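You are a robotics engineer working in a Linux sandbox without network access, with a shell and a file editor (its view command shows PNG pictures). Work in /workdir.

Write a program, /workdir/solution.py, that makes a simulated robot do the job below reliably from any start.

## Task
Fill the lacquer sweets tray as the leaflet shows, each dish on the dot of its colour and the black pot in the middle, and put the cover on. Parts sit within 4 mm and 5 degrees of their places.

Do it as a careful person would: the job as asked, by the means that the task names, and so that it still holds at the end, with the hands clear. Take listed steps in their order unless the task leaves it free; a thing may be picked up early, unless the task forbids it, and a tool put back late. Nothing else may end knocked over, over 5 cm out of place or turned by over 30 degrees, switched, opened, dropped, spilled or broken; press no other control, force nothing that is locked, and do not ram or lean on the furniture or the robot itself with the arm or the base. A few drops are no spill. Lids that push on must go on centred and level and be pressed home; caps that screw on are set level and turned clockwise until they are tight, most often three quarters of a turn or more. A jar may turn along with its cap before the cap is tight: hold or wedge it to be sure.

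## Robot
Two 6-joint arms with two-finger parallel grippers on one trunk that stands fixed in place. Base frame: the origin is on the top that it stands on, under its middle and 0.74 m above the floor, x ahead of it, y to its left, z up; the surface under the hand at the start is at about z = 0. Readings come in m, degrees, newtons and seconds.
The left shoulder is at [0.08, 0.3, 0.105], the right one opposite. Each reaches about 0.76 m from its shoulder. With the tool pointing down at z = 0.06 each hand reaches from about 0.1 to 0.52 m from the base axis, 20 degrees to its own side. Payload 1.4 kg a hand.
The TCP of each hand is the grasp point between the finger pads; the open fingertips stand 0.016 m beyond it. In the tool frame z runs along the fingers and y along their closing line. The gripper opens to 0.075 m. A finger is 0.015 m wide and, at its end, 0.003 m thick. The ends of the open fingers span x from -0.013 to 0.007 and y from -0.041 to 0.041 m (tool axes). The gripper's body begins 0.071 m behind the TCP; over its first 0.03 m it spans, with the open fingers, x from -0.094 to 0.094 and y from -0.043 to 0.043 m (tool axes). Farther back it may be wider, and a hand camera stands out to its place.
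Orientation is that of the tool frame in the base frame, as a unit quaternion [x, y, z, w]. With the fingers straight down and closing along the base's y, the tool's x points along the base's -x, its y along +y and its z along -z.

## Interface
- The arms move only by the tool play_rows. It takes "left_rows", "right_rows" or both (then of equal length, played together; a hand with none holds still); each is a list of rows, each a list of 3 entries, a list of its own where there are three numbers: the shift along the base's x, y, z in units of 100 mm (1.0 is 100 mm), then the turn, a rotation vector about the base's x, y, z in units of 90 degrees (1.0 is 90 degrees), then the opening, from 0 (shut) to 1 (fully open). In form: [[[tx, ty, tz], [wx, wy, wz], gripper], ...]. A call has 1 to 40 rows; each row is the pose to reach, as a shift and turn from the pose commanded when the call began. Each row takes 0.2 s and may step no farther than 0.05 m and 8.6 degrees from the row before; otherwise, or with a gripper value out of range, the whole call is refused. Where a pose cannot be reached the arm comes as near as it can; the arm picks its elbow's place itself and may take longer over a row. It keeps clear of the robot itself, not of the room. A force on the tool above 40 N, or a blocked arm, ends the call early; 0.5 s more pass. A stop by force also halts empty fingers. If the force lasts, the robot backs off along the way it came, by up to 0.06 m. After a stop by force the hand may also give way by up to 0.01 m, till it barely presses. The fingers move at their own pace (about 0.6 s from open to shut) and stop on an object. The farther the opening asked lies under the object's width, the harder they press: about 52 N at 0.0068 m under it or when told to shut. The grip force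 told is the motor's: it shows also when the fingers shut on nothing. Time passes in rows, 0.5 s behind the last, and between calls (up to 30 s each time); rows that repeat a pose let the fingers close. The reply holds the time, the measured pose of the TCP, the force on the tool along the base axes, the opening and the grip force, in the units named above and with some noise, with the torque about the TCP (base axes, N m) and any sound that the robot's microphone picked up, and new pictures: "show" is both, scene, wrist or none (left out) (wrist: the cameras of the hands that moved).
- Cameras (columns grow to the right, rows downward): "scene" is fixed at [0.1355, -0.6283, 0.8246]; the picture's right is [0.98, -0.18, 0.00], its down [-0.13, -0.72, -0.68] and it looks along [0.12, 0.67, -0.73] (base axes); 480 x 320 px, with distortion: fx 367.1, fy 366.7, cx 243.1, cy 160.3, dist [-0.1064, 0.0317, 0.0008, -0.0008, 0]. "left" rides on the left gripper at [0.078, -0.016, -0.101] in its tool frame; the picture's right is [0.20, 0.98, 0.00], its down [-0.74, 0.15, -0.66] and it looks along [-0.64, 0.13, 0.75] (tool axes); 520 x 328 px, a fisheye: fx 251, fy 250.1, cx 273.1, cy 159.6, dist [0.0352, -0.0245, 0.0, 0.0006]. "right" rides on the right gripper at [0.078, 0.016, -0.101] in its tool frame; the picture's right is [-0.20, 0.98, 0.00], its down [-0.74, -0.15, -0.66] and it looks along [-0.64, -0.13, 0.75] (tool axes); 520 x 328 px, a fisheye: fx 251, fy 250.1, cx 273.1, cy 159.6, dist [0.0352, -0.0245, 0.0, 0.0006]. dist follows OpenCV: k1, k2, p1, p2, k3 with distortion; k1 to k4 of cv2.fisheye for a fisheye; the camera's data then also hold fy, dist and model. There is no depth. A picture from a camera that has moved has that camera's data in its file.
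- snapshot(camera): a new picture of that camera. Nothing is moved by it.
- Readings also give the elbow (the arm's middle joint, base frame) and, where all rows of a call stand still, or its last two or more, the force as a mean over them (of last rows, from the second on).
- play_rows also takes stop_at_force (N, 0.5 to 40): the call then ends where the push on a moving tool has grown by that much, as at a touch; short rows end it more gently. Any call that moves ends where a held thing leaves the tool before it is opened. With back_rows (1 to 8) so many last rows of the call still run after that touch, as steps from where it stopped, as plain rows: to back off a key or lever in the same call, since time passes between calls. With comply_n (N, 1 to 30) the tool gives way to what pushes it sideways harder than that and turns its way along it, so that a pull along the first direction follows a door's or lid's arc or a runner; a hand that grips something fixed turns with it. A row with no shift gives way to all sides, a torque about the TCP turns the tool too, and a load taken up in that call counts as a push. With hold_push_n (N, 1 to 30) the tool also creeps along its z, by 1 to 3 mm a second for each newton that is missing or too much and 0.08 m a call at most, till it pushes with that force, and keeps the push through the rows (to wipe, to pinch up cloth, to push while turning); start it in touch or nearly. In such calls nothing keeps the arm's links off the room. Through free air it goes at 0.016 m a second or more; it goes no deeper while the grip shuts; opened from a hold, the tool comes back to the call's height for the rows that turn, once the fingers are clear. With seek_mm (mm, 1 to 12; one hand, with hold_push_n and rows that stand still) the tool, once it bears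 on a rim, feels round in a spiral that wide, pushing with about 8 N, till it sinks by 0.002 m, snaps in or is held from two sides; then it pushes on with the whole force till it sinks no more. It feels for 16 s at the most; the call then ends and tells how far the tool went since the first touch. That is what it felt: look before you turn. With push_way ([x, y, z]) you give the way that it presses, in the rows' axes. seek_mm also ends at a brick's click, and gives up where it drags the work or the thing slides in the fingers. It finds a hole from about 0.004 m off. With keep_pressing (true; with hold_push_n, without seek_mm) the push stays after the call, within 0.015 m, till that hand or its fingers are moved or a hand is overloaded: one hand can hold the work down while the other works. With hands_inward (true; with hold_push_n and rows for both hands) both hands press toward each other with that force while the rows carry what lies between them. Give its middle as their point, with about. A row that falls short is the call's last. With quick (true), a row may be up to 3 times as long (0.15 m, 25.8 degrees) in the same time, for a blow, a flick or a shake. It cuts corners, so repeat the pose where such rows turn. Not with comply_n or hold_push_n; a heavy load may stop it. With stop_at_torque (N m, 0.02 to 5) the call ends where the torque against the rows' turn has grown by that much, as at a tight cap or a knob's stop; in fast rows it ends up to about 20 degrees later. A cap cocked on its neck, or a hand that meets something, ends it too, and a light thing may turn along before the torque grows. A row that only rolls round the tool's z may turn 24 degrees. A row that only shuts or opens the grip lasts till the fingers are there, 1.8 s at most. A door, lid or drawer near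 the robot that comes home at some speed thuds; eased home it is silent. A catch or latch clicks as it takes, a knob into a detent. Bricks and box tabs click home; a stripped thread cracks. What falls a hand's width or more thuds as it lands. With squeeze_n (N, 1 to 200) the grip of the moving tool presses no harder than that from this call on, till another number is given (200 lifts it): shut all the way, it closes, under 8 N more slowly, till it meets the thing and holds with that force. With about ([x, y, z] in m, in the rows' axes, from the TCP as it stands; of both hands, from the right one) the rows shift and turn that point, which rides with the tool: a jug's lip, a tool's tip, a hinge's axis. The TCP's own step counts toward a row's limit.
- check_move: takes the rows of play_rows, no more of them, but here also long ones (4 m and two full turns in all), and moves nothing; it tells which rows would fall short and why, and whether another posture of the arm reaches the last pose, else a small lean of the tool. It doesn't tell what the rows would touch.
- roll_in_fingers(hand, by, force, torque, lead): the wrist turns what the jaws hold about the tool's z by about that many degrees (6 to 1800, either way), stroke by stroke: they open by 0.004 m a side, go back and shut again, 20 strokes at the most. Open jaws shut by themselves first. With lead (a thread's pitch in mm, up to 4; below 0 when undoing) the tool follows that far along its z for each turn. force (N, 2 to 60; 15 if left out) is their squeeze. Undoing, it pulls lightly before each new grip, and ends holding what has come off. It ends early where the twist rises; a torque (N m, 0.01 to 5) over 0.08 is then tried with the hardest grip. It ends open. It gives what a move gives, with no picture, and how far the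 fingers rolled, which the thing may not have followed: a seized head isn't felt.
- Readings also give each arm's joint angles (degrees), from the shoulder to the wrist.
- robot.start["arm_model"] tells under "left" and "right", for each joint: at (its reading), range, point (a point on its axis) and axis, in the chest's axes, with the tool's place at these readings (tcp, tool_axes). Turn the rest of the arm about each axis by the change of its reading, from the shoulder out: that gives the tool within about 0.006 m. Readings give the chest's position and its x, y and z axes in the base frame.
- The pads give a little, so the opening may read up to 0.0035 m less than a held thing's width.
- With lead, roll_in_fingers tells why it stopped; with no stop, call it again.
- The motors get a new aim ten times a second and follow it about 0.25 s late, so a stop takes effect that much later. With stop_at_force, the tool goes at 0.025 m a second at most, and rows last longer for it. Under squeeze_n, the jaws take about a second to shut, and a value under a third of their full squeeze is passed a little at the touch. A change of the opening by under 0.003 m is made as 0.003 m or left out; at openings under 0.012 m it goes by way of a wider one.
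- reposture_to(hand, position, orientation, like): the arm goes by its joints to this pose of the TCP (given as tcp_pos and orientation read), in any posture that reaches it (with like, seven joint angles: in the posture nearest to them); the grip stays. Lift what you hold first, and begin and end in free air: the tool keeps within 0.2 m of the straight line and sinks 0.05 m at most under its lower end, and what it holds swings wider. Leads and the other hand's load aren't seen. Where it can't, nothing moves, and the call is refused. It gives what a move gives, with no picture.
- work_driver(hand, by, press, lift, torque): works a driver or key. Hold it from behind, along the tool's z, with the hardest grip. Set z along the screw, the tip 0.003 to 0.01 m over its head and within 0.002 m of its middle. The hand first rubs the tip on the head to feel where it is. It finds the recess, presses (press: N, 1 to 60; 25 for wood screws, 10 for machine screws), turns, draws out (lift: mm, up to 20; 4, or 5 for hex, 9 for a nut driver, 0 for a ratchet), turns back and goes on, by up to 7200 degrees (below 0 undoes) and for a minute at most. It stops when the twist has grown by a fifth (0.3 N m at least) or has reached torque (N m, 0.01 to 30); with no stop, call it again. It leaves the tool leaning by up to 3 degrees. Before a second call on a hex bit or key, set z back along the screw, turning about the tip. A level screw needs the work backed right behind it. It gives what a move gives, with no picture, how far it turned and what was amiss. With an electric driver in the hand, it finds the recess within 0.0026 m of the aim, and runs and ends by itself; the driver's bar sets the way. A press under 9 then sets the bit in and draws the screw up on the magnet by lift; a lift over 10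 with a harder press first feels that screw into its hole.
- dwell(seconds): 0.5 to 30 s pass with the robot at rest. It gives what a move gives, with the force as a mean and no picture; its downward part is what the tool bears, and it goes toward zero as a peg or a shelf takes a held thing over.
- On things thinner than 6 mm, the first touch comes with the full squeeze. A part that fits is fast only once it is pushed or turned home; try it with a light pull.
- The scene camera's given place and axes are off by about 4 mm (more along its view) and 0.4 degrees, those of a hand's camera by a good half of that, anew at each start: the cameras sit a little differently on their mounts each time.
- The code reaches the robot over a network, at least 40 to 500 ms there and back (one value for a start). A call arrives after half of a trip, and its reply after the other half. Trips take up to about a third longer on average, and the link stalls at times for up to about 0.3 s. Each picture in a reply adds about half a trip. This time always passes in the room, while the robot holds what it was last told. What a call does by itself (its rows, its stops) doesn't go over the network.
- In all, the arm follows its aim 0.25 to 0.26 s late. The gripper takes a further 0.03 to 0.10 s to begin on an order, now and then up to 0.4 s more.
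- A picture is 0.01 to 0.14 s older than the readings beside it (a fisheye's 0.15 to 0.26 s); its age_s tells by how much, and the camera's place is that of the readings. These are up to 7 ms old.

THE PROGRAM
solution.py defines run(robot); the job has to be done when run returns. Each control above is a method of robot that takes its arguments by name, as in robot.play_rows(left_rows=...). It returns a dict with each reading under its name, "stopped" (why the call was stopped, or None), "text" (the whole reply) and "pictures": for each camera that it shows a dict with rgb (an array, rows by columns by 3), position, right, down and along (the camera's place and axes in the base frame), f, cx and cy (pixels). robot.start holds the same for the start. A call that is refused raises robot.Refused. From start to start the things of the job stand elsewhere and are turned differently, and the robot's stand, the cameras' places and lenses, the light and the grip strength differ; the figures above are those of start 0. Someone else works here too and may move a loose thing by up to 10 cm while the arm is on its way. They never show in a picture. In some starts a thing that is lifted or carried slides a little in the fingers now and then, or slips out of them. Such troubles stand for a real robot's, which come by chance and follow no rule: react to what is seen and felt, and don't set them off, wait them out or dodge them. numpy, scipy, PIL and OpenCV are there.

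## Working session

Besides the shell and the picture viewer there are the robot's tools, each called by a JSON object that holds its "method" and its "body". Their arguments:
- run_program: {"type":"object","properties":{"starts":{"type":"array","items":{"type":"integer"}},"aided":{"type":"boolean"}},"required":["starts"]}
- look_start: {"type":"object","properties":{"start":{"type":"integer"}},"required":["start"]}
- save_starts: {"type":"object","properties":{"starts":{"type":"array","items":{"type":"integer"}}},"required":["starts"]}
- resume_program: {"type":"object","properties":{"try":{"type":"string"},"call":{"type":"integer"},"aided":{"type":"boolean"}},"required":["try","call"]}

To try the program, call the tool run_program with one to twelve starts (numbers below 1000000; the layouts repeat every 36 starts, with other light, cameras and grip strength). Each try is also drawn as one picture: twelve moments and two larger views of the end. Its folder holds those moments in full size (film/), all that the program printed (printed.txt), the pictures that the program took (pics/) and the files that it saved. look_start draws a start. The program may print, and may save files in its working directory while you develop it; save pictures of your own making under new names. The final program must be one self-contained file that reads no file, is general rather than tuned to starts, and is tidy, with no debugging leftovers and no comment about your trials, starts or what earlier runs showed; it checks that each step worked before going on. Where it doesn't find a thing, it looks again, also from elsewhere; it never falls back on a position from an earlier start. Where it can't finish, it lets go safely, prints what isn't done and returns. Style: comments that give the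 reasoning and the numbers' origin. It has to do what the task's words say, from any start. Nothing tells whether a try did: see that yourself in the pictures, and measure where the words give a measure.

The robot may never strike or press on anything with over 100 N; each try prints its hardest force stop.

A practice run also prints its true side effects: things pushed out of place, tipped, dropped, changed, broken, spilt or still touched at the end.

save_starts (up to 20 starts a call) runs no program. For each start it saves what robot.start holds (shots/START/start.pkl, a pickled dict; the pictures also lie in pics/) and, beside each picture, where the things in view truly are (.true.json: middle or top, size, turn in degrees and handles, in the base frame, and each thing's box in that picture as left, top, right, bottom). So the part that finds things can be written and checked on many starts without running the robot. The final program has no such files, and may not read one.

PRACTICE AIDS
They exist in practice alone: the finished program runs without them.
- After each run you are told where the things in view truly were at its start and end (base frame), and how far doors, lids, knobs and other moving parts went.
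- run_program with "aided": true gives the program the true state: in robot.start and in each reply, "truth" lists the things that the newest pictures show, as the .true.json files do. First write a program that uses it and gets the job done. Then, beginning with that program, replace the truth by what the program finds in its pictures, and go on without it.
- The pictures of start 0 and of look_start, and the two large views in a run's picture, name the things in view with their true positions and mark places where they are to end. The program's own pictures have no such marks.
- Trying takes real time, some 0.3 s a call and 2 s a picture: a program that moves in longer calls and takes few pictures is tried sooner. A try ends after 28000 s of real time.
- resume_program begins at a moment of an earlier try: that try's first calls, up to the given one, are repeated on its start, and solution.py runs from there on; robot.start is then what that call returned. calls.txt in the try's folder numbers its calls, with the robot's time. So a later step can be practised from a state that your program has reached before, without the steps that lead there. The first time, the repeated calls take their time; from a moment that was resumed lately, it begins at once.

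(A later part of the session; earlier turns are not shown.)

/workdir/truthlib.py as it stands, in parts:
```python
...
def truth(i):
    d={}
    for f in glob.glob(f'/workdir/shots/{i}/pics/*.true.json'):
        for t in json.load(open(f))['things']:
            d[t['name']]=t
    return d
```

```bash
cd /workdir; mkdir -p src; cat > src/kin.py <<'E'
import numpy as np
from scipy.spatial.transform import Rotation as Rot
L1,L2,L3,L4,OFF=0.264,0.2522,0.0739,0.1664,0.0439
BEND=np.radians(13.76)
def Rz(a): c,s=np.cos(a),np.sin(a); return np.array([[c,-s,0],[s,c,0],[0,0,1.]])
def Ry(a): c,s=np.cos(a),np.sin(a); return np.array([[c,0,s],[0,1,0],[-s,0,c]])
def Rx(a): c,s=np.cos(a),np.sin(a); return np.array([[1,0,0],[0,c,-s],[0,s,c]])
def pose(R,p):
    T=np.eye(4);T[:3,:3]=R;T[:3,3]=p;return T
SIDE={'left':1,'right':-1}
def fk(h,q):
    # q: yaw, shoulder, elbow, pitch, side, roll (rad) in geometric convention
    b=np.array([0.06,0.3*SIDE[h],0.105])
    R=Rz(q[0]);p=b+R@[0.02,0,0]
    p=p+R@Ry(q[1])@[0,0,L1]
    p=p+R@Ry(q[1]+q[2]-BEND)@[0,0,L2]
    R=R@Ry(q[1]+q[2]+q[3]);p=p+R@[0,0,L3]
    R=R@Rx(q[4])@Rz(q[5])
    return pose(R,p+R@[OFF,0,L4])
def ik(h,T):
    b=np.array([0.06,0.3*SIDE[h],0.105]);R=T[:3,:3]
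    w=T[:3,3]-R@[OFF,0,L4]-b
    q0=np.arctan2(w[1],w[0]);M=Rz(-q0)@R
    q4=-np.arcsin(M[1,2]);s=np.arctan2(M[0,2],M[2,2])%(2*np.pi);q5=np.arctan2(M[1,0],M[1,1])
    r=np.hypot(w[0],w[1])-0.02-L3*np.sin(s);z=w[2]-L3*np.cos(s)
    c=(r*r+z*z-L1*L1-L2*L2)/(2*L1*L2)
    if abs(c)>1:return None
    e=np.arccos(c);q1=np.arctan2(r,z)-np.arctan2(L2*np.sin(e),L1+L2*np.cos(e));q2=e+BEND
    return np.array([q0,q1,q2,s-q1-q2,q4,q5])
def toq(h,j):
    j=np.radians(j);s=SIDE[h]
    return np.array([-s*j[0],j[1],j[3],j[4],-s*(j[5]-np.pi/2),-s*j[6]])
def tool(r,h): return pose(Rot.from_quat(r[h+'_orientation']).as_matrix(),r[h+'_tcp_pos'])
E
python3 -c "
import sys;sys.path.insert(0,'src')
from kin import *
import pickle
np.set_printoptions(precision=4,suppress=True)
for i in (0,8,11):
  s=pickle.load(open(f'shots/{i}/start.pkl','rb'))
  for h in SIDE:
    T=tool(s,h);q=toq(h,s[h+'_joint angles']);F=fk(h,q)
    print(s[h+'_joint angles'],np.degrees(ik(h,T)),F[:3,3]-T[:3,3],np.degrees(Rot.from_matrix(F[:3,:3]@T[:3,:3].T).as_rotvec()))
"
cat > solution.py <<'E'
import sys,os,pickle,time
sys.path.insert(0,'/workdir/src')
def run(robot):
    print(os.getcwd(),os.listdir('.'),os.path.exists('/workdir/src/kin.py'),os.cpu_count())
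    print([m for m in dir(robot) if not m.startswith('_')])
    from kin import np,Rot,fk,ik,tool,SIDE
    np.set_printoptions(precision=4,suppress=True)
    print(robot.start.get('truth'))
    log=[]
    def go(h,q):
        T=fk(h,np.radians(q))
        r=robot.reposture_to(hand=h,position=T[:3,3].tolist(),orientation=Rot.from_matrix(T[:3,:3]).as_quat().tolist())
        print(h,q,T[:3,3]);print(r['text'])
        r=robot.dwell(seconds=0.5)
        r=robot.snapshot(camera=h);log.append(r);print(r['text'])
    go('left',[0,5,70,65,0,0])
    go('left',[-30,5,70,65,0,0])
    go('left',[-25,20,80,40,0,0])
    go('left',[-28,45,65,35,0,0])
    go('left',[-35,5,80,80,0,0])
    go('left',[-35,10,60,85,0,0])
    go('left',[-35,20,65,85,0,0])
    go('left',[30,-10,80,85,0,0])
    go('right',[0,5,70,85,0,0])
    go('right',[15,15,70,80,0,0])
    go('right',[-30,-10,80,85,0,0])
    log.append(robot.snapshot(camera='scene'))
    pickle.dump(log,open('log.pkl','wb'))
E
```

```text
[0.2, 24.9, 0.0, 71.7, 83.3, 89.7, 0.5] [-0.2211 24.8472 71.8469 83.1898  0.2284 -0.5651] [ 0.0001 -0.      0.0003] [-0.0714  0.0161 -0.0441]
[0.2, 25.1, 0.0, 71.3, 83.6, 89.7, 0.6] [ 0.2157 25.0746 71.3096 83.6134 -0.3438  0.5595] [ 0.0001 -0.0002 -0.0001] [-0.0438  0.0024 -0.0562]
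[-48.4, 3.6, 0.0, 99.4, 77.0, 90.4, -48.1] [48.3816  3.655  99.3394 77.0638 -0.409  48.0377] [-0.0001  0.0001 -0.    ] [ 0.0372 -0.0451 -0.044 ]
[0.2, 24.9, 0.0, 72.7, 82.1, 89.8, 0.5] [ 0.2188 24.9368 72.6355 82.1972 -0.2278  0.4484] [ 0.0002 -0.0002 -0.0001] [-0.0274 -0.0694 -0.0705]
[-59.0, 1.2, 0.0, 102.4, 76.2, 90.6, -58.7] [ 59.0663   1.2965 102.3479  76.2981  -0.5701  58.7228] [0.0003 0.     0.0002] [ 0.1377 -0.0478 -0.0434]
[0.2, 24.8, 0.0, 72.9, 82.1, 89.9, 0.8] [ 0.1649 24.7789 72.909  82.0811 -0.2274  0.7383] [-0.     -0.0001 -0.0001] [-0.1272  0.0308 -0.0271]
```

{"method": "run_program", "body": {"starts": [0], "aided": true}}

```text
start 0: the program ran to its end; ended at 35 s after 34 calls; force stops 0; side effects: none; picture: runs/004_start0/film.png
truly, at the start (base frame, m): lacquer sweets tray middle [0.349, 0.096, 0.012], turned -87.0 degrees; red sweets dish middle [0.184, 0.213, 0.018], turned -88.0 degrees; yellow sweets dish middle [0.142, 0.032, 0.018], turned 138.0 degrees; green sweets dish middle [0.294, 0.319, 0.018], turned -100.0 degrees; orange sweets dish middle [0.44, 0.314, 0.018], turned -154.0 degrees; blue sweets dish middle [0.068, -0.151, 0.018], turned 24.0 degrees; white sweets dish middle [0.183, 0.416, 0.018], turned -77.0 degrees; melon seed pot middle [0.55, 0.141, 0.028], turned -99.0 degrees; lacquer cover middle [0.4, -0.198, 0.045], turned -112.0 degrees; leaflet middle [0.706, 0.05, 0.133], turned -93.0 degrees
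truly, at the end (base frame, m): lacquer sweets tray middle [0.349, 0.096, 0.012], turned -87.0 degrees; red sweets dish middle [0.184, 0.213, 0.018], turned -88.0 degrees; green sweets dish middle [0.294, 0.319, 0.018], turned -100.0 degrees; orange sweets dish middle [0.44, 0.314, 0.018], turned -154.0 degrees; blue sweets dish middle [0.068, -0.151, 0.018], turned 24.0 degrees; white sweets dish middle [0.183, 0.416, 0.018], turned -77.0 degrees; melon seed pot middle [0.55, 0.141, 0.028], turned -99.0 degrees; lacquer cover middle [0.4, -0.198, 0.045], turned -112.0 degrees
w: [0.1922, -0.2988, 0.344]
chest position: [-0.0001, -0.0001, 0.1051]
chest axes: [[1.0, 0.0001, 0.0], [-0.0001, 1.0, 0.0], [0.0, 0.0, 1.0]]
taken
right [0, 5, 70, 85, 0, 0] [ 0.365  -0.3     0.2485]
t: 26.5
left_tcp_pos: [0.2743, 0.4247, 0.2694]
left_orientation: [-0.255, 0.941, 0.058, 0.213]
left_ft_force: [1.7, 1.0, 2.4]
left_ft_torque: [0.06, -0.03, 0.06]
left_grip_width: 0.0749
left_grasp_force: 0.1
left_joint angles: [-30.2, -10.0, 0.0, 80.0, 84.5, 90.0, 0.1]
left_elbow: [0.0381, 0.287, 0.3651]
right_tcp_pos: [0.3667, -0.2994, 0.2474]
right_orientation: [0.001, 0.985, 0.002, 0.174]
right_ft_force: [4.4, 1.1, 3.4]
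right_ft_torque: [-0.05, -0.04, -0.06]
right_grip_width: 0.0749
right_grasp_force: 0.1
right_joint angles: [0.0, 5.3, 0.0, 70.0, 84.7, 89.8, 0.1]
right_elbow: [0.104, -0.2999, 0.3678]
chest position: [-0.0001, -0.0001, 0.1051]
chest axes: [[1.0, -0.0001, 0.0], [0.0001, 1.0, 0.0], [0.0, 0.0, 1.0]]
taken
right [15, 15, 70, 80, 0, 0] [ 0.3951 -0.2102  0.1976]
t: 29.6
left_tcp_pos: [0.2741, 0.4248, 0.2693]
left_orientation: [-0.256, 0.941, 0.057, 0.213]
left_ft_force: [2.0, 1.1, 1.5]
left_ft_torque: [0.01, -0.08, 0.06]
left_grip_width: 0.0749
left_grasp_force: 0.1
left_joint angles: [-30.3, -10.0, 0.0, 80.0, 84.5, 90.0, 0.1]
left_elbow: [0.0381, 0.287, 0.3651]
right_tcp_pos: [0.394, -0.2104, 0.1994]
right_orientation: [-0.129, 0.983, 0.02, 0.13]
right_ft_force: [-1.1, -0.8, 2.1]
right_ft_torque: [0.02, 0.04, 0.04]
right_grip_width: 0.0749
right_grasp_force: 0.0
right_joint angles: [14.8, 14.8, 0.0, 69.9, 80.2, 89.7, 0.0]
right_elbow: [0.1441, -0.278, 0.36]
chest position: [-0.0001, -0.0001, 0.1051]
chest axes: [[1.0, 0.0, 0.0], [0.0, 1.0, 0.0], [0.0, 0.0, 1.0]]
taken
right [-30, -10, 80, 85, 0, 0] [ 0.2727 -0.4228  0.2688]
t: 32.9
left_tcp_pos: [0.2742, 0.4244, 0.269]
left_orientation: [-0.255, 0.941, 0.057, 0.213]
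left_ft_force: [2.1, 0.9, 1.8]
left_ft_torque: [0.11, -0.05, 0.04]
left_grip_width: 0.0749
left_grasp_force: 0.1
left_joint angles: [-30.2, -10.0, 0.0, 80.0, 84.5, 89.9, 0.1]
left_elbow: [0.0381, 0.287, 0.3651]
right_tcp_pos: [0.2739, -0.4245, 0.2691]
right_orientation: [0.254, 0.942, -0.057, 0.211]
right_ft_force: [1.6, -0.9, -1.0]
right_ft_torque: [-0.08, -0.04, -0.06]
right_grip_width: 0.0749
right_grasp_force: 0.0
right_joint angles: [-30.1, -9.9, 0.0, 79.9, 84.7, 90.1, 0.0]
right_elbow: [0.038, -0.2871, 0.365]
chest position: [-0.0001, -0.0001, 0.1051]
chest axes: [[1.0, -0.0001, 0.0], [0.0001, 1.0, 0.0], [0.0, 0.0, 1.0]]
taken
```

```bash
cd /workdir; ls runs/004_start0 runs/004_start0/*/; head -c 1500 runs/004_start0/printed.txt; cat runs/004_start0/calls.txt | head; cat > mont.py <<'E'
import sys,cv2,numpy as np
def mont(ims,cols,scale=1,out='/workdir/v/m.png'):
    ims=[cv2.imread(i) if isinstance(i,str) else i for i in ims]
    h=max(i.shape[0] for i in ims);w=max(i.shape[1] for i in ims)
    ims=[cv2.copyMakeBorder(i,0,h-i.shape[0],0,w-i.shape[1],0) for i in ims]
    while len(ims)%cols: ims.append(ims[0]*0)
    m=np.vstack([np.hstack(ims[i:i+cols]) for i in range(0,len(ims),cols)])
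    cv2.imwrite(out,cv2.resize(m,None,fx=scale,fy=scale,interpolation=cv2.INTER_CUBIC if scale>1 else cv2.INTER_AREA))
if __name__=='__main__': mont(sys.argv[3:],int(sys.argv[1]),float(sys.argv[2]))
E
python3 mont.py 3 1 $(ls runs/004_start0/pics/*.png | tail -12)
```

```text
runs/004_start0:
calls.txt
film
film.png
log.pkl
pics
printed.txt
solution.py

runs/004_start0/film/:
00_0s.png
01_6s.png
02_6s.png
03_12s.png
04_17s.png
05_23s.png
06_23s.png
07_30s.png
08_35s.png
09_35s.png
10_35s.png
11_35s.png

runs/004_start0/pics/:
000_left.json
000_left.png
000_right.json
000_right.png
000_scene.json
000_scene.png
003_left.json
003_left.png
007_left.json
007_left.png
010_left.json
010_left.png
014_left.json
014_left.png
017_left.json
017_left.png
021_left.json
021_left.png
024_left.json
024_left.png
028_left.json
028_left.png
031_right.json
031_right.png
035_right.json
035_right.png
038_right.json
038_right.png
040_scene.json
040_scene.png
/workdir/runs/004_start0 ['.link', 'solution.py', 'printed.txt', 'pics'] True 2
['Refused', 'start']
[{'name': 'lacquer sweets tray', 'centre': [0.349, 0.096, 0.012], 'size': [0.238, 0.206, 0.023], 'yaw': -87.0, 'tilt': 0, 'foot_top_z': [0.0, 0.023]}, {'name': 'red sweets dish', 'centre': [0.184, 0.213, 0.018], 'size': [0.094, 0.056, 0.036], 'yaw': -88.0, 'tilt': 0, 'foot_top_z': [0.0, 0.036]}, {'name': 'yellow sweets dish', 'centre': [0.142, 0.032, 0.018], 'size': [0.094, 0.056, 0.036], 'yaw': 138.0, 'tilt': 0, 'foot_top_z': [0.0, 0.036]}, {'name': 'green sweets dish', 'centre': [0.294, 0.319, 0.018], 'size': [0.094, 0.056, 0.036], 'yaw': -100.0, 'tilt': 0, 'foot_top_z': [0.0, 0.036]}, {'name': 'orange sweets dish', 'centre': [0.44, 0.314, 0.018], 'size': [0.094, 0.056, 0.036], 'yaw': -154.0, 'tilt': 0, 'foot_top_z': [0.0, 0.036]}, {'name':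 'blue sweets dish', 'centre': [0.068, -0.151, 0.018], 'size': [0.094, 0.056, 0.036], 'yaw': 24.0, 'tilt': 0, 'foot_top_z': [0.0, 0.036]}, {'name': 'white sweets dish', 'centre': [0.183, 0.416, 0.018], 'size': [0.094, 0.056, 0.036], 'yaw': -77.0, 'tilt': 0, 'foot_top_z': [0.0, 0.036]}, {'name': 'melon seed pot', 'centre': [0.55, 0.141, 0.028], 'size': [0.058, 0.05, 0.056], 'yaw': -99.0, 'tilt': 0, 'foot_top_z': [0.0, 0.056]}, {'name': 'lacquer cover', 'centre': [0.4, -0.198, 0.045], 'size': [0.227, 0.197, 0.09], 'yaw': -112.0, 'tilt': 0, 'foot_top_z': [0.0, 0.09]}, {'name': 'leaflet', 'centre': [0.706, 0.05, 0.133], 'size': [0.42, 0.193, 01 1.2 s reposture_to
2 2.6 s dwell
3 2.9 s snapshot
4 4.4 s reposture_to
5 5.7 s dwell
6 6.1 s snapshot
7 7.4 s reposture_to
8 8.7 s dwell
9 9.1 s snapshot
10 10.6 s reposture_to
```

View /workdir/v/m.png

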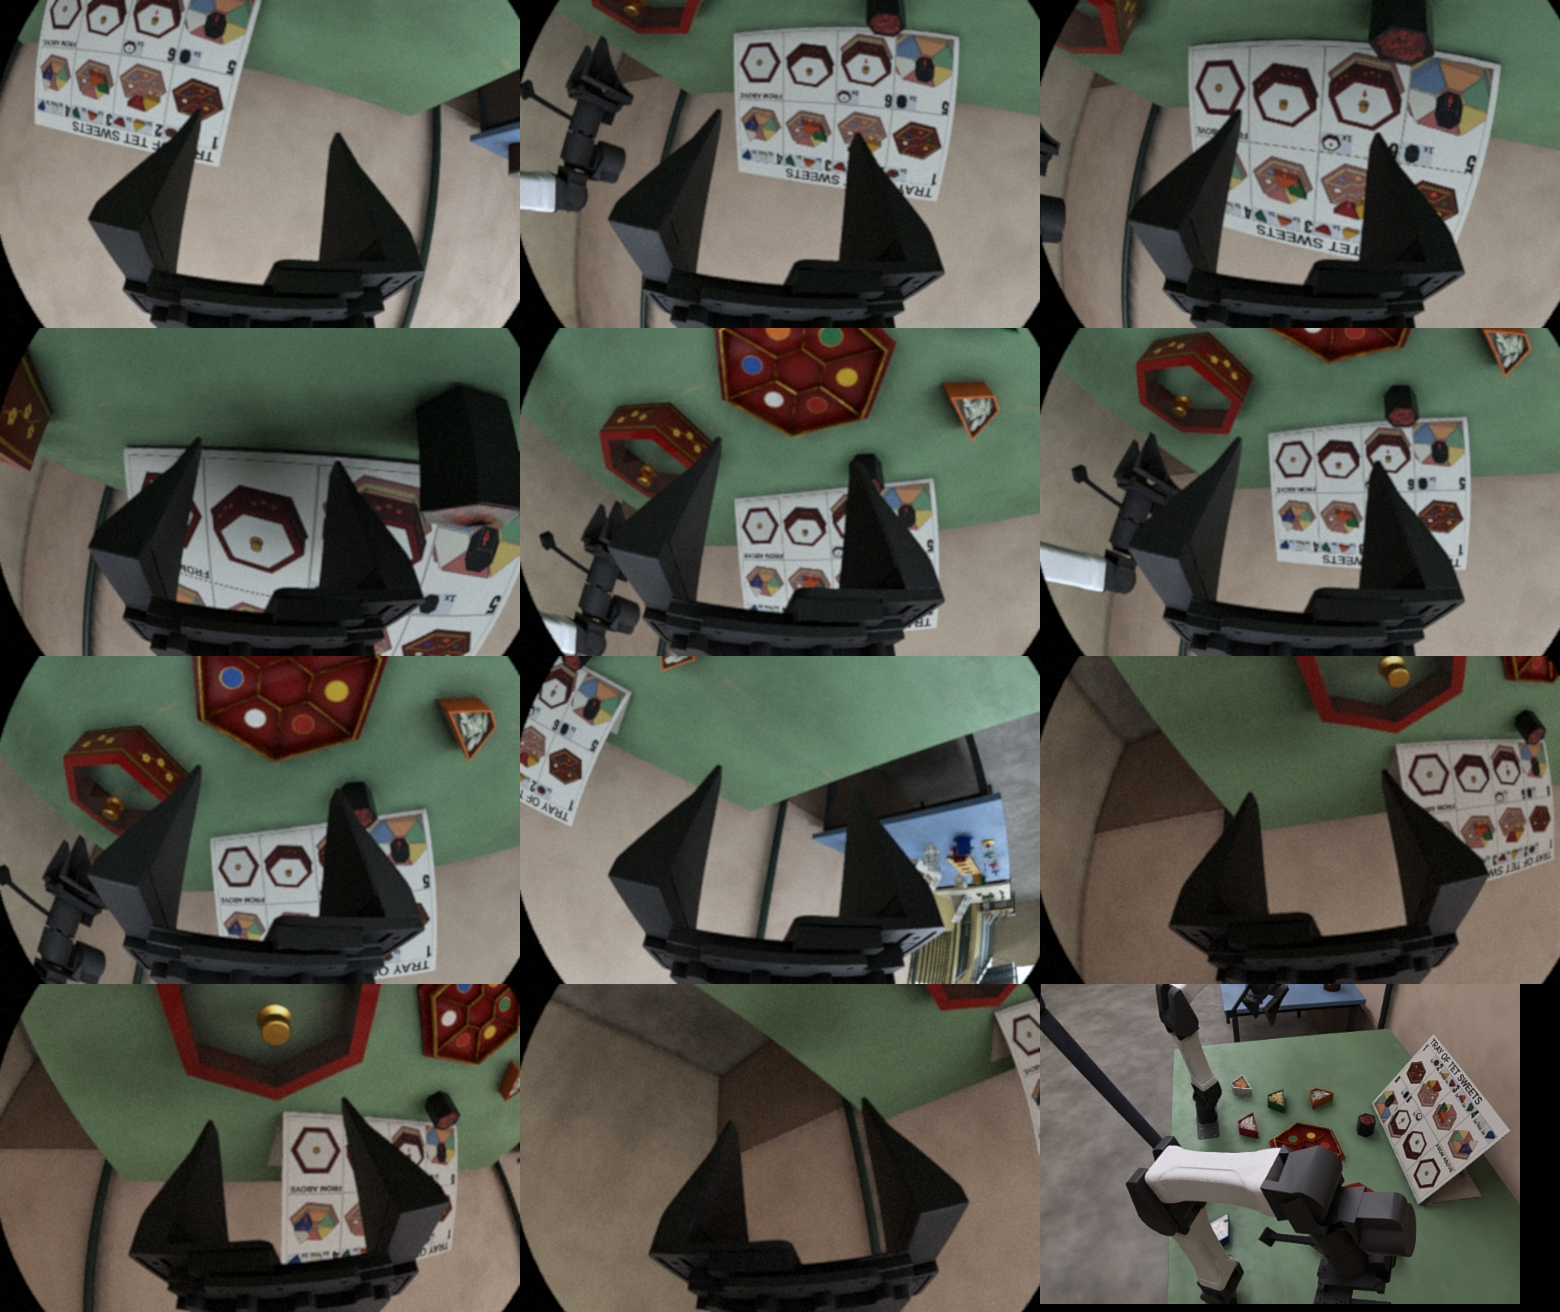

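```bash
cd /workdir; cat > src/cam.py <<'E'
import numpy as np,cv2
class Cam:
    def __init__(s,p):
        s.rgb=p['rgb'];s.fx,s.fy,s.cx,s.cy=p['f'],p['fy'],p['cx'],p['cy'];s.k=np.array(p['dist'],float);s.fish=p['model']=='fisheye'
        R=np.array([p['right'],p['down'],p['along']],float).T
        u,_,v=np.linalg.svd(R);s.T=np.eye(4);s.T[:3,:3]=u@v;s.T[:3,3]=p['position']
    def proj(s,P):
        P=np.asarray(P,float);x,y,z=P[...,0],P[...,1],P[...,2];k=s.k
        if s.fish:
            r=np.hypot(x,y)+1e-12;t=np.minimum(np.arctan2(r,z),1.5);t2=t*t
            d=t*(1+t2*(k[0]+t2*(k[1]+t2*(k[2]+t2*k[3]))))/r;u,v=x*d,y*d
        else:
            z=np.maximum(z,1e-3);x,y=x/z,y/z;r2=np.minimum(x*x+y*y,1.5);d=1+r2*(k[0]+r2*(k[1]+r2*k[4]))
            u=x*d+2*k[2]*x*y+k[3]*(r2+2*x*x);v=y*d+k[2]*(r2+2*y*y)+2*k[3]*x*y
        return np.stack([s.fx*u+s.cx,s.fy*v+s.cy],-1)
    def wproj(s,P,T=None):
        T=s.T if T is None else T
        return s.proj((np.asarray(P)-T[:3,3])@T[:3,:3])
    def rays(s,uv):
        uv=np.asarray(uv,float);x=(uv[...,0]-s.cx)/s.fx;y=(uv[...,1]-s.cy)/s.fy;k=s.k
        if s.fish:
            d=np.hypot(x,y)+1e-12;t=d.copy()
            for _ in range(8):
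                t2=t*t;t=np.minimum(d/(1+t2*(k[0]+t2*(k[1]+t2*(k[2]+t2*k[3])))),1.5)
            return np.stack([x/d*np.sin(t),y/d*np.sin(t),np.cos(t)],-1)
        a,b=x.copy(),y.copy()
        for _ in range(8):
            r2=a*a+b*b;d=1+r2*(k[0]+r2*(k[1]+r2*k[4]))
            a,b=(x-2*k[2]*a*b-k[3]*(r2+2*a*a))/d,(y-k[2]*(r2+2*b*b)-2*k[3]*a*b)/d
        v=np.stack([a,b,np.ones_like(a)],-1);return v/np.linalg.norm(v,axis=-1,keepdims=True)
def sample(img,uv):
    return cv2.remap(img,uv[...,0].astype(np.float32),uv[...,1].astype(np.float32),cv2.INTER_CUBIC)
E
cat > t1.py <<'E'
import sys;sys.path.insert(0,'src')
from cam import *;from truthlib import *;from mont import mont
import pickle
def leaf(c,t,W=700):
    a=np.radians(t['yaw']);ex=np.array([np.cos(a),np.sin(a),0]);ey=np.array([-np.sin(a),np.cos(a),0]);c0=np.array(t['centre'])
    u,v=np.meshgrid(np.linspace(-.22,.22,W),np.linspace(.56,-.56,W*3//4))
    P=c0+u[...,None]*ex+v[...,None]*(ey*0.135+np.array([0,0,0.265]))-ey*0.02
    return sample(c.rgb,c.wproj(P))[...,::-1]
log=pickle.load(open('runs/004_start0/log.pkl','rb'))
t=truth(0)['leaflet']
ims=[leaf(Cam(log[i]['pictures']['left']),t) for i in (1,2)]
for i in (4,8,11,12,21,23,30,35,31,14):
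    s=pickle.load(open(f'shots/{i}/start.pkl','rb'));tt=truth(i)
    if 'leaflet' in tt: ims.append(leaf(Cam(s['pictures']['scene']),tt['leaflet']))
mont(ims[:6],2,1)
E
python3 t1.py
```

```text
(no output)
```

View /workdir/v/m.png

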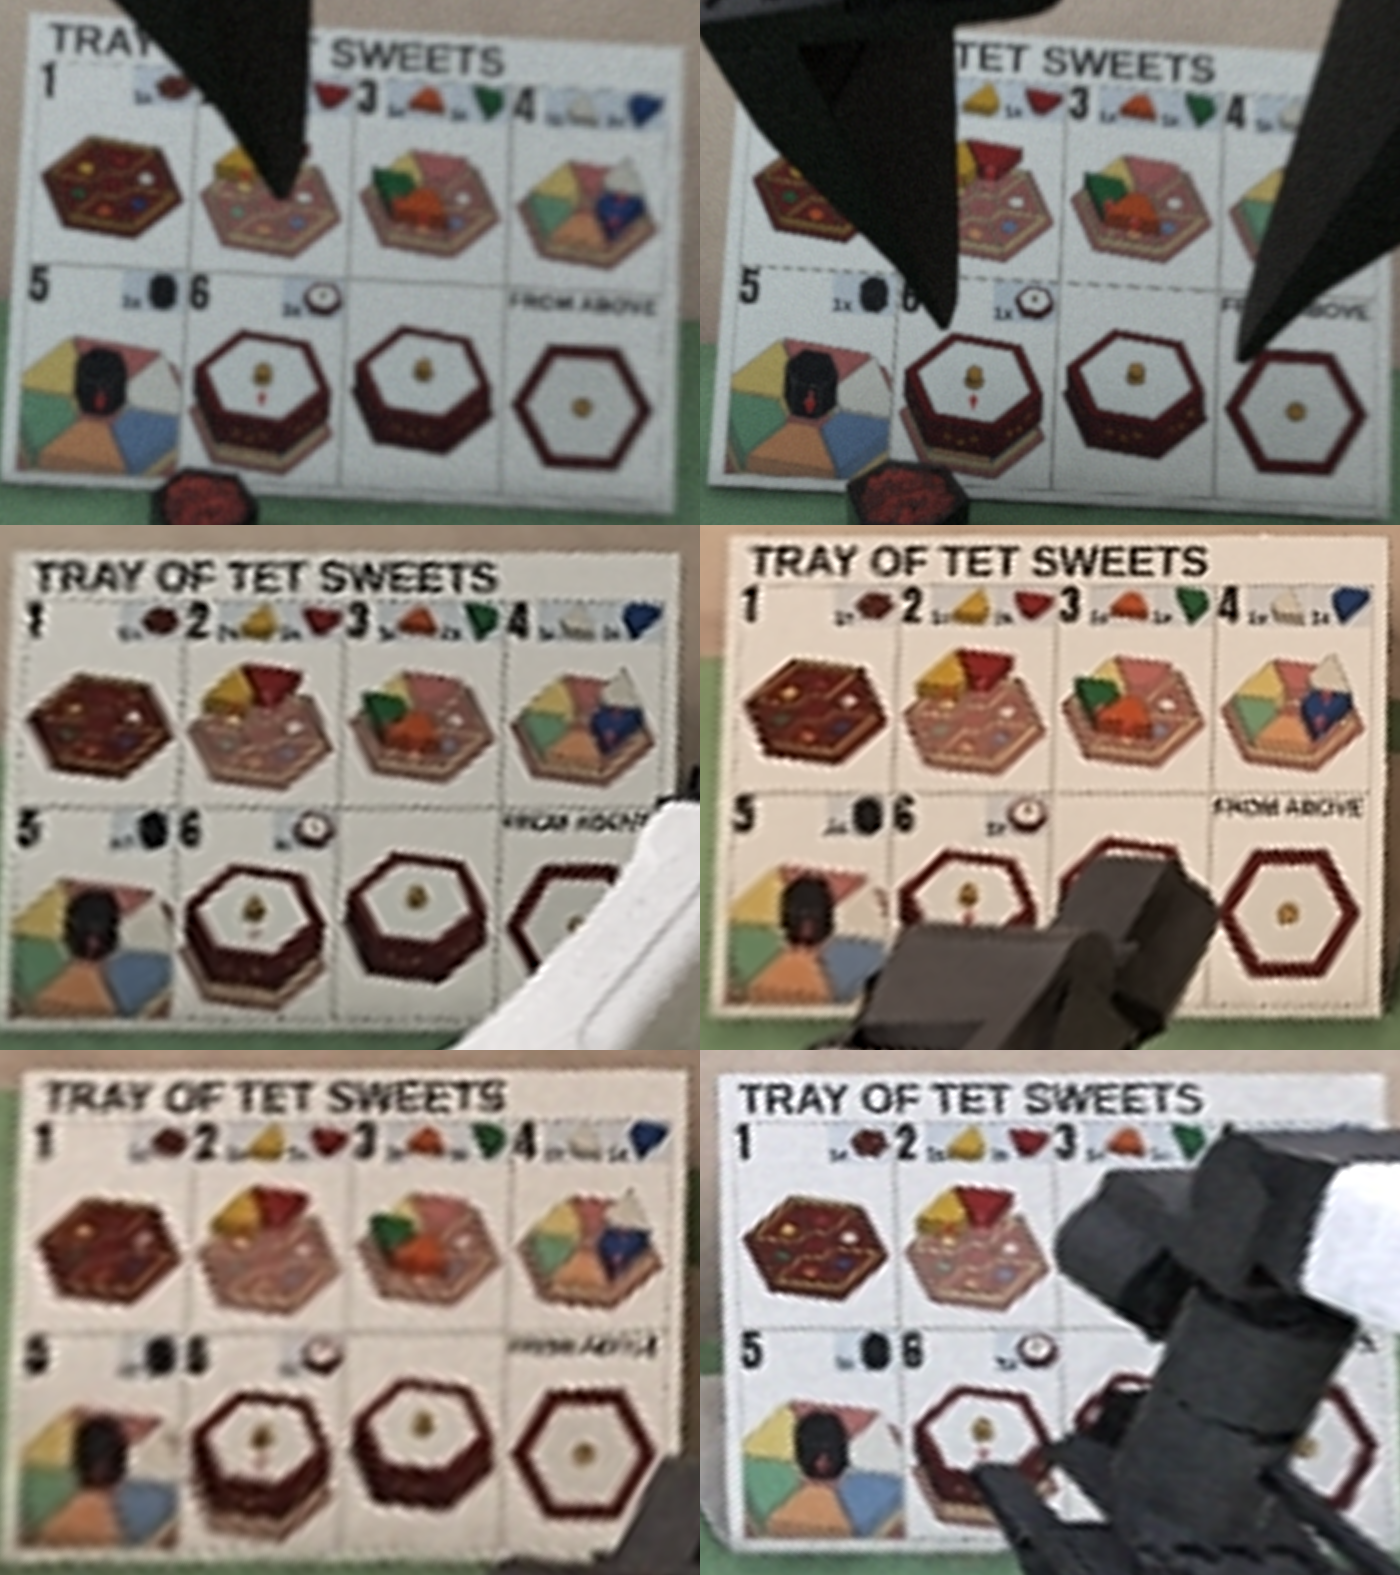

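```bash
cd /workdir; cat >> t1.py <<'E'
ims=[]
for i in range(36):
    s=pickle.load(open(f'shots/{i}/start.pkl','rb'));tt=truth(i);c=Cam(s['pictures']['scene'])
    a=leaf(c,tt['leaflet'],200) if 'leaflet' in tt else np.zeros((150,200,3),np.uint8)
    t=tt['lacquer sweets tray'];an=np.radians(t['yaw']);ex=np.array([np.cos(an),np.sin(an),0]);ey=np.array([-np.sin(an),np.cos(an),0])
    u,v=np.meshgrid(np.linspace(-.12,.12,100),np.linspace(.18,-.18,150))
    b=sample(c.rgb,c.wproj(np.array(t['centre'])+u[...,None]*ex+v[...,None]*ey))[...,::-1]
    ims.append(np.hstack([a,b]))
mont(ims,5,1)
E
python3 t1.py
cat > solution.py <<'E'
import sys,os,pickle,time
sys.path.insert(0,'/workdir/src')
from kin import *
LO=np.radians([-140,-85,5,-86,-80,-115]);HI=np.radians([140,115,172,86,80,115])
def run(robot):
    np.set_printoptions(precision=4,suppress=True)
    tr={t['name']:t for t in robot.start['truth']}
    log=[]
    def go(h,T):
        r=robot.reposture_to(hand=h,position=T[:3,3].tolist(),orientation=Rot.from_matrix(T[:3,:3]).as_quat().tolist())
        r=robot.dwell(seconds=0.5)
        r=robot.snapshot(camera=h);r['cmd']=T;log.append(r)
    def view(h,p,z,back,n):
        b=np.array([0.06,0.3*SIDE[h]]);az=np.arctan2(p[1]-b[1],p[0]-b[0])
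        for d in n:
            R=Rz(az+np.radians(d))@np.diag([-1.,1,-1])
            T=pose(R,np.array([p[0],p[1],z])+R[:,0]*back)
            q=ik(h,T)
            if q is None or (q<LO).any() or (q>HI).any() or T[0,3]>0.56: print('skip',p,d);continue
            try: go(h,T)
            except robot.Refused as e: print(e)
    view('left',tr['lacquer sweets tray']['centre'],0.13,0.05,[0,50,100,-50,-100])
    view('left',tr['lacquer sweets tray']['centre'],0.085,0.02,[-100,-50,0,50,100])
    view('left',tr['orange sweets dish']['centre'],0.11,0.0,[0])
    view('left',tr['orange sweets dish']['centre'],0.07,0.0,[-100,-50,0,50,100])
    view('left',tr['green sweets dish']['centre'],0.07,0.0,[100,50,0,-50,-100])
    view('left',tr['red sweets dish']['centre'],0.11,0.0,[50,0])
    view('left',tr['melon seed pot']['centre'],0.11,0.06,[0])
    view('left',tr['melon seed pot']['centre'],0.09,0.04,[0,40,-40])
    view('left',[0.4,0.3],0.13,0.0,[0])
    view('right',tr['lacquer cover']['centre'],0.135,0.06,[0,50,100,-50,-100])
    view('right',tr['lacquer cover']['centre'],0.125,0.0,[-100,0,100])
    pickle.dump(log,open('log.pkl','wb'))
E
```

```text
(no output)
```

View /workdir/v/m.png

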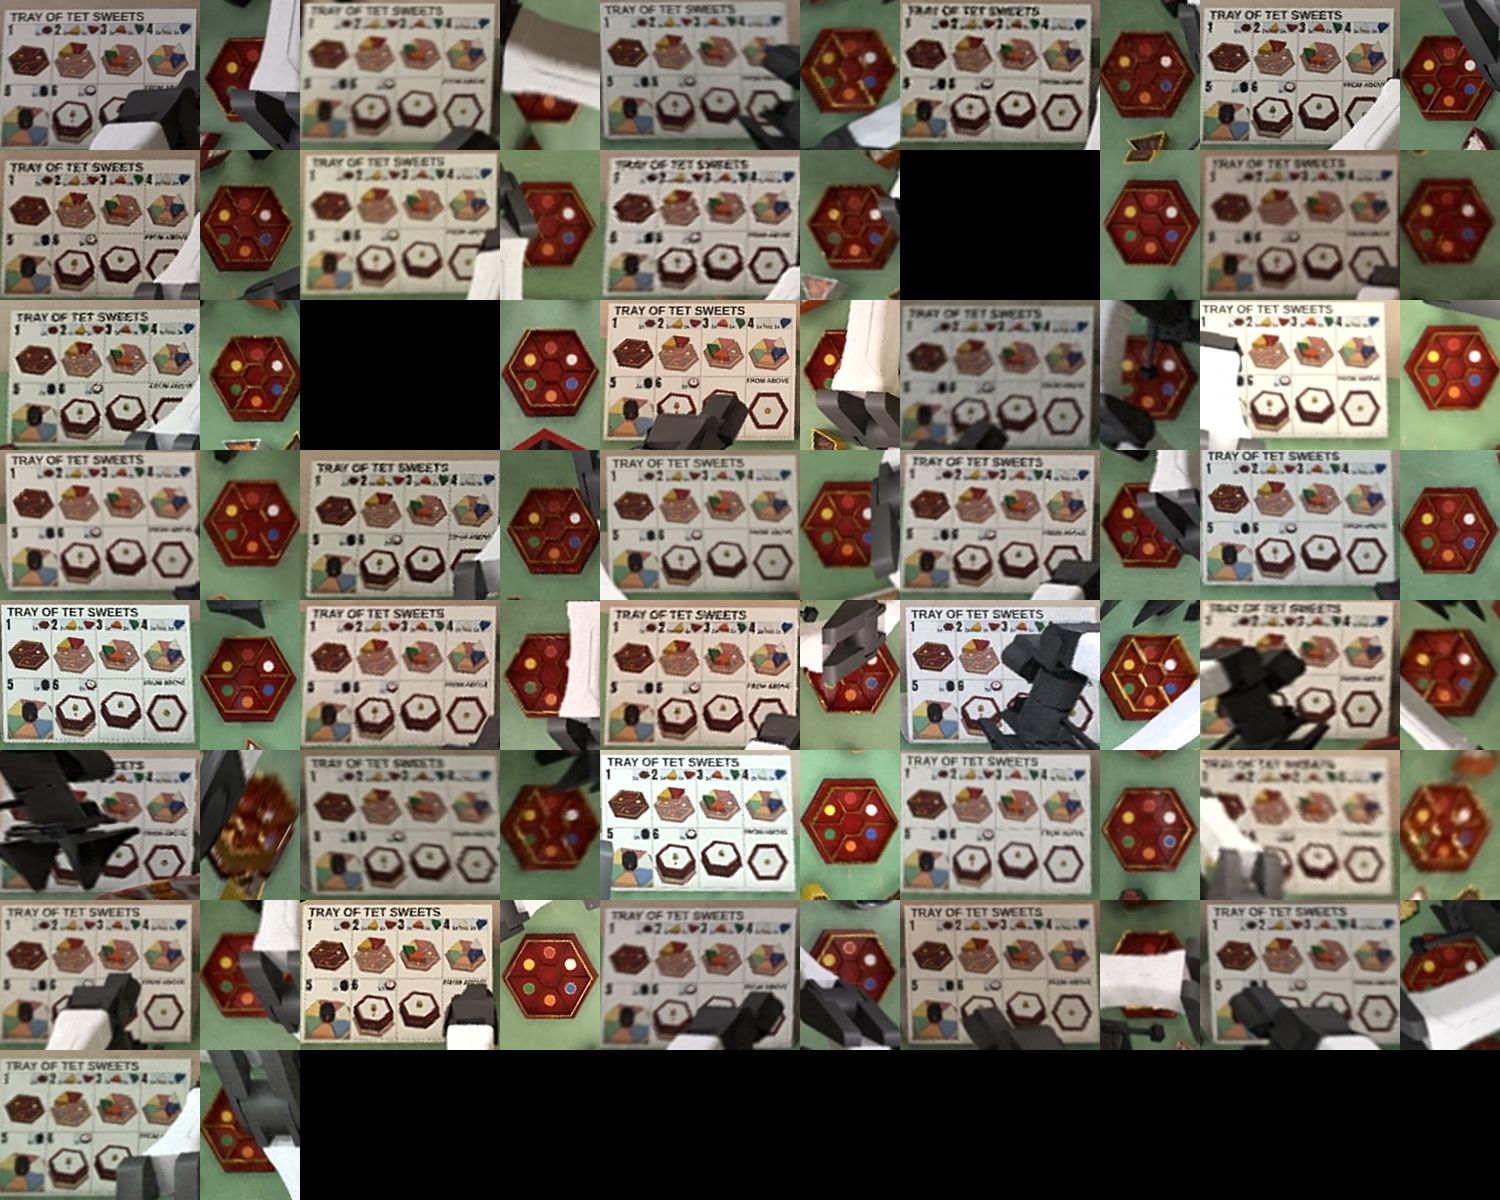

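{"method": "run_program", "body": {"starts": [0], "aided": true}}

```text
start 0: the program ran to its end; ended at 103 s after 96 calls; force stops 0; side effects: none; picture: runs/005_start0/film.png
truly, at the start (base frame, m): lacquer sweets tray middle [0.349, 0.096, 0.012], turned -87.0 degrees; red sweets dish middle [0.184, 0.213, 0.018], turned -88.0 degrees; yellow sweets dish middle [0.142, 0.032, 0.018], turned 138.0 degrees; green sweets dish middle [0.294, 0.319, 0.018], turned -100.0 degrees; orange sweets dish middle [0.44, 0.314, 0.018], turned -154.0 degrees; blue sweets dish middle [0.068, -0.151, 0.018], turned 24.0 degrees; white sweets dish middle [0.183, 0.416, 0.018], turned -77.0 degrees; melon seed pot middle [0.55, 0.141, 0.028], turned -99.0 degrees; lacquer cover middle [0.4, -0.198, 0.045], turned -112.0 degrees; leaflet middle [0.706, 0.05, 0.133], turned -93.0 degrees
truly, at the end (base frame, m): lacquer sweets tray middle [0.349, 0.096, 0.012], turned -87.0 degrees; red sweets dish middle [0.184, 0.213, 0.018], turned -88.0 degrees; green sweets dish middle [0.294, 0.319, 0.018], turned -100.0 degrees; orange sweets dish middle [0.44, 0.314, 0.018], turned -154.0 degrees; blue sweets dish middle [0.068, -0.151, 0.018], turned 24.0 degrees; white sweets dish middle [0.183, 0.416, 0.018], turned -77.0 degrees; melon seed pot middle [0.55, 0.141, 0.028], turned -99.0 degrees; lacquer cover middle [0.4, -0.198, 0.045], turned -112.0 degrees; leaflet middle [0.706, 0.05, 0.133], turned -93.0 degrees
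skip [0.55, 0.141, 0.028] 0
skip [0.55, 0.141, 0.028] 0
skip [0.55, 0.141, 0.028] 40
skip [0.55, 0.141, 0.028] -40
```

```bash
cd /workdir; ls runs/005_start0/pics/*.png | tail -n +4 > /tmp/l; wc -l /tmp/l; python3 - <<'E'
import sys;sys.path.insert(0,'/workdir')
from mont import mont
import cv2,numpy as np
l=open('/tmp/l').read().split()
g=lambda f:(255*(cv2.imread(f)/255.)**0.7).astype(np.uint8)
mont([g(l[i]) for i in (0,3,7,8)],2,1.5,'v/a.png')
mont([g(l[i]) for i in (10,11,13,15,17,19,24,26,30)],3,1,'v/b.png')
E
```

```text
32 /tmp/l
```

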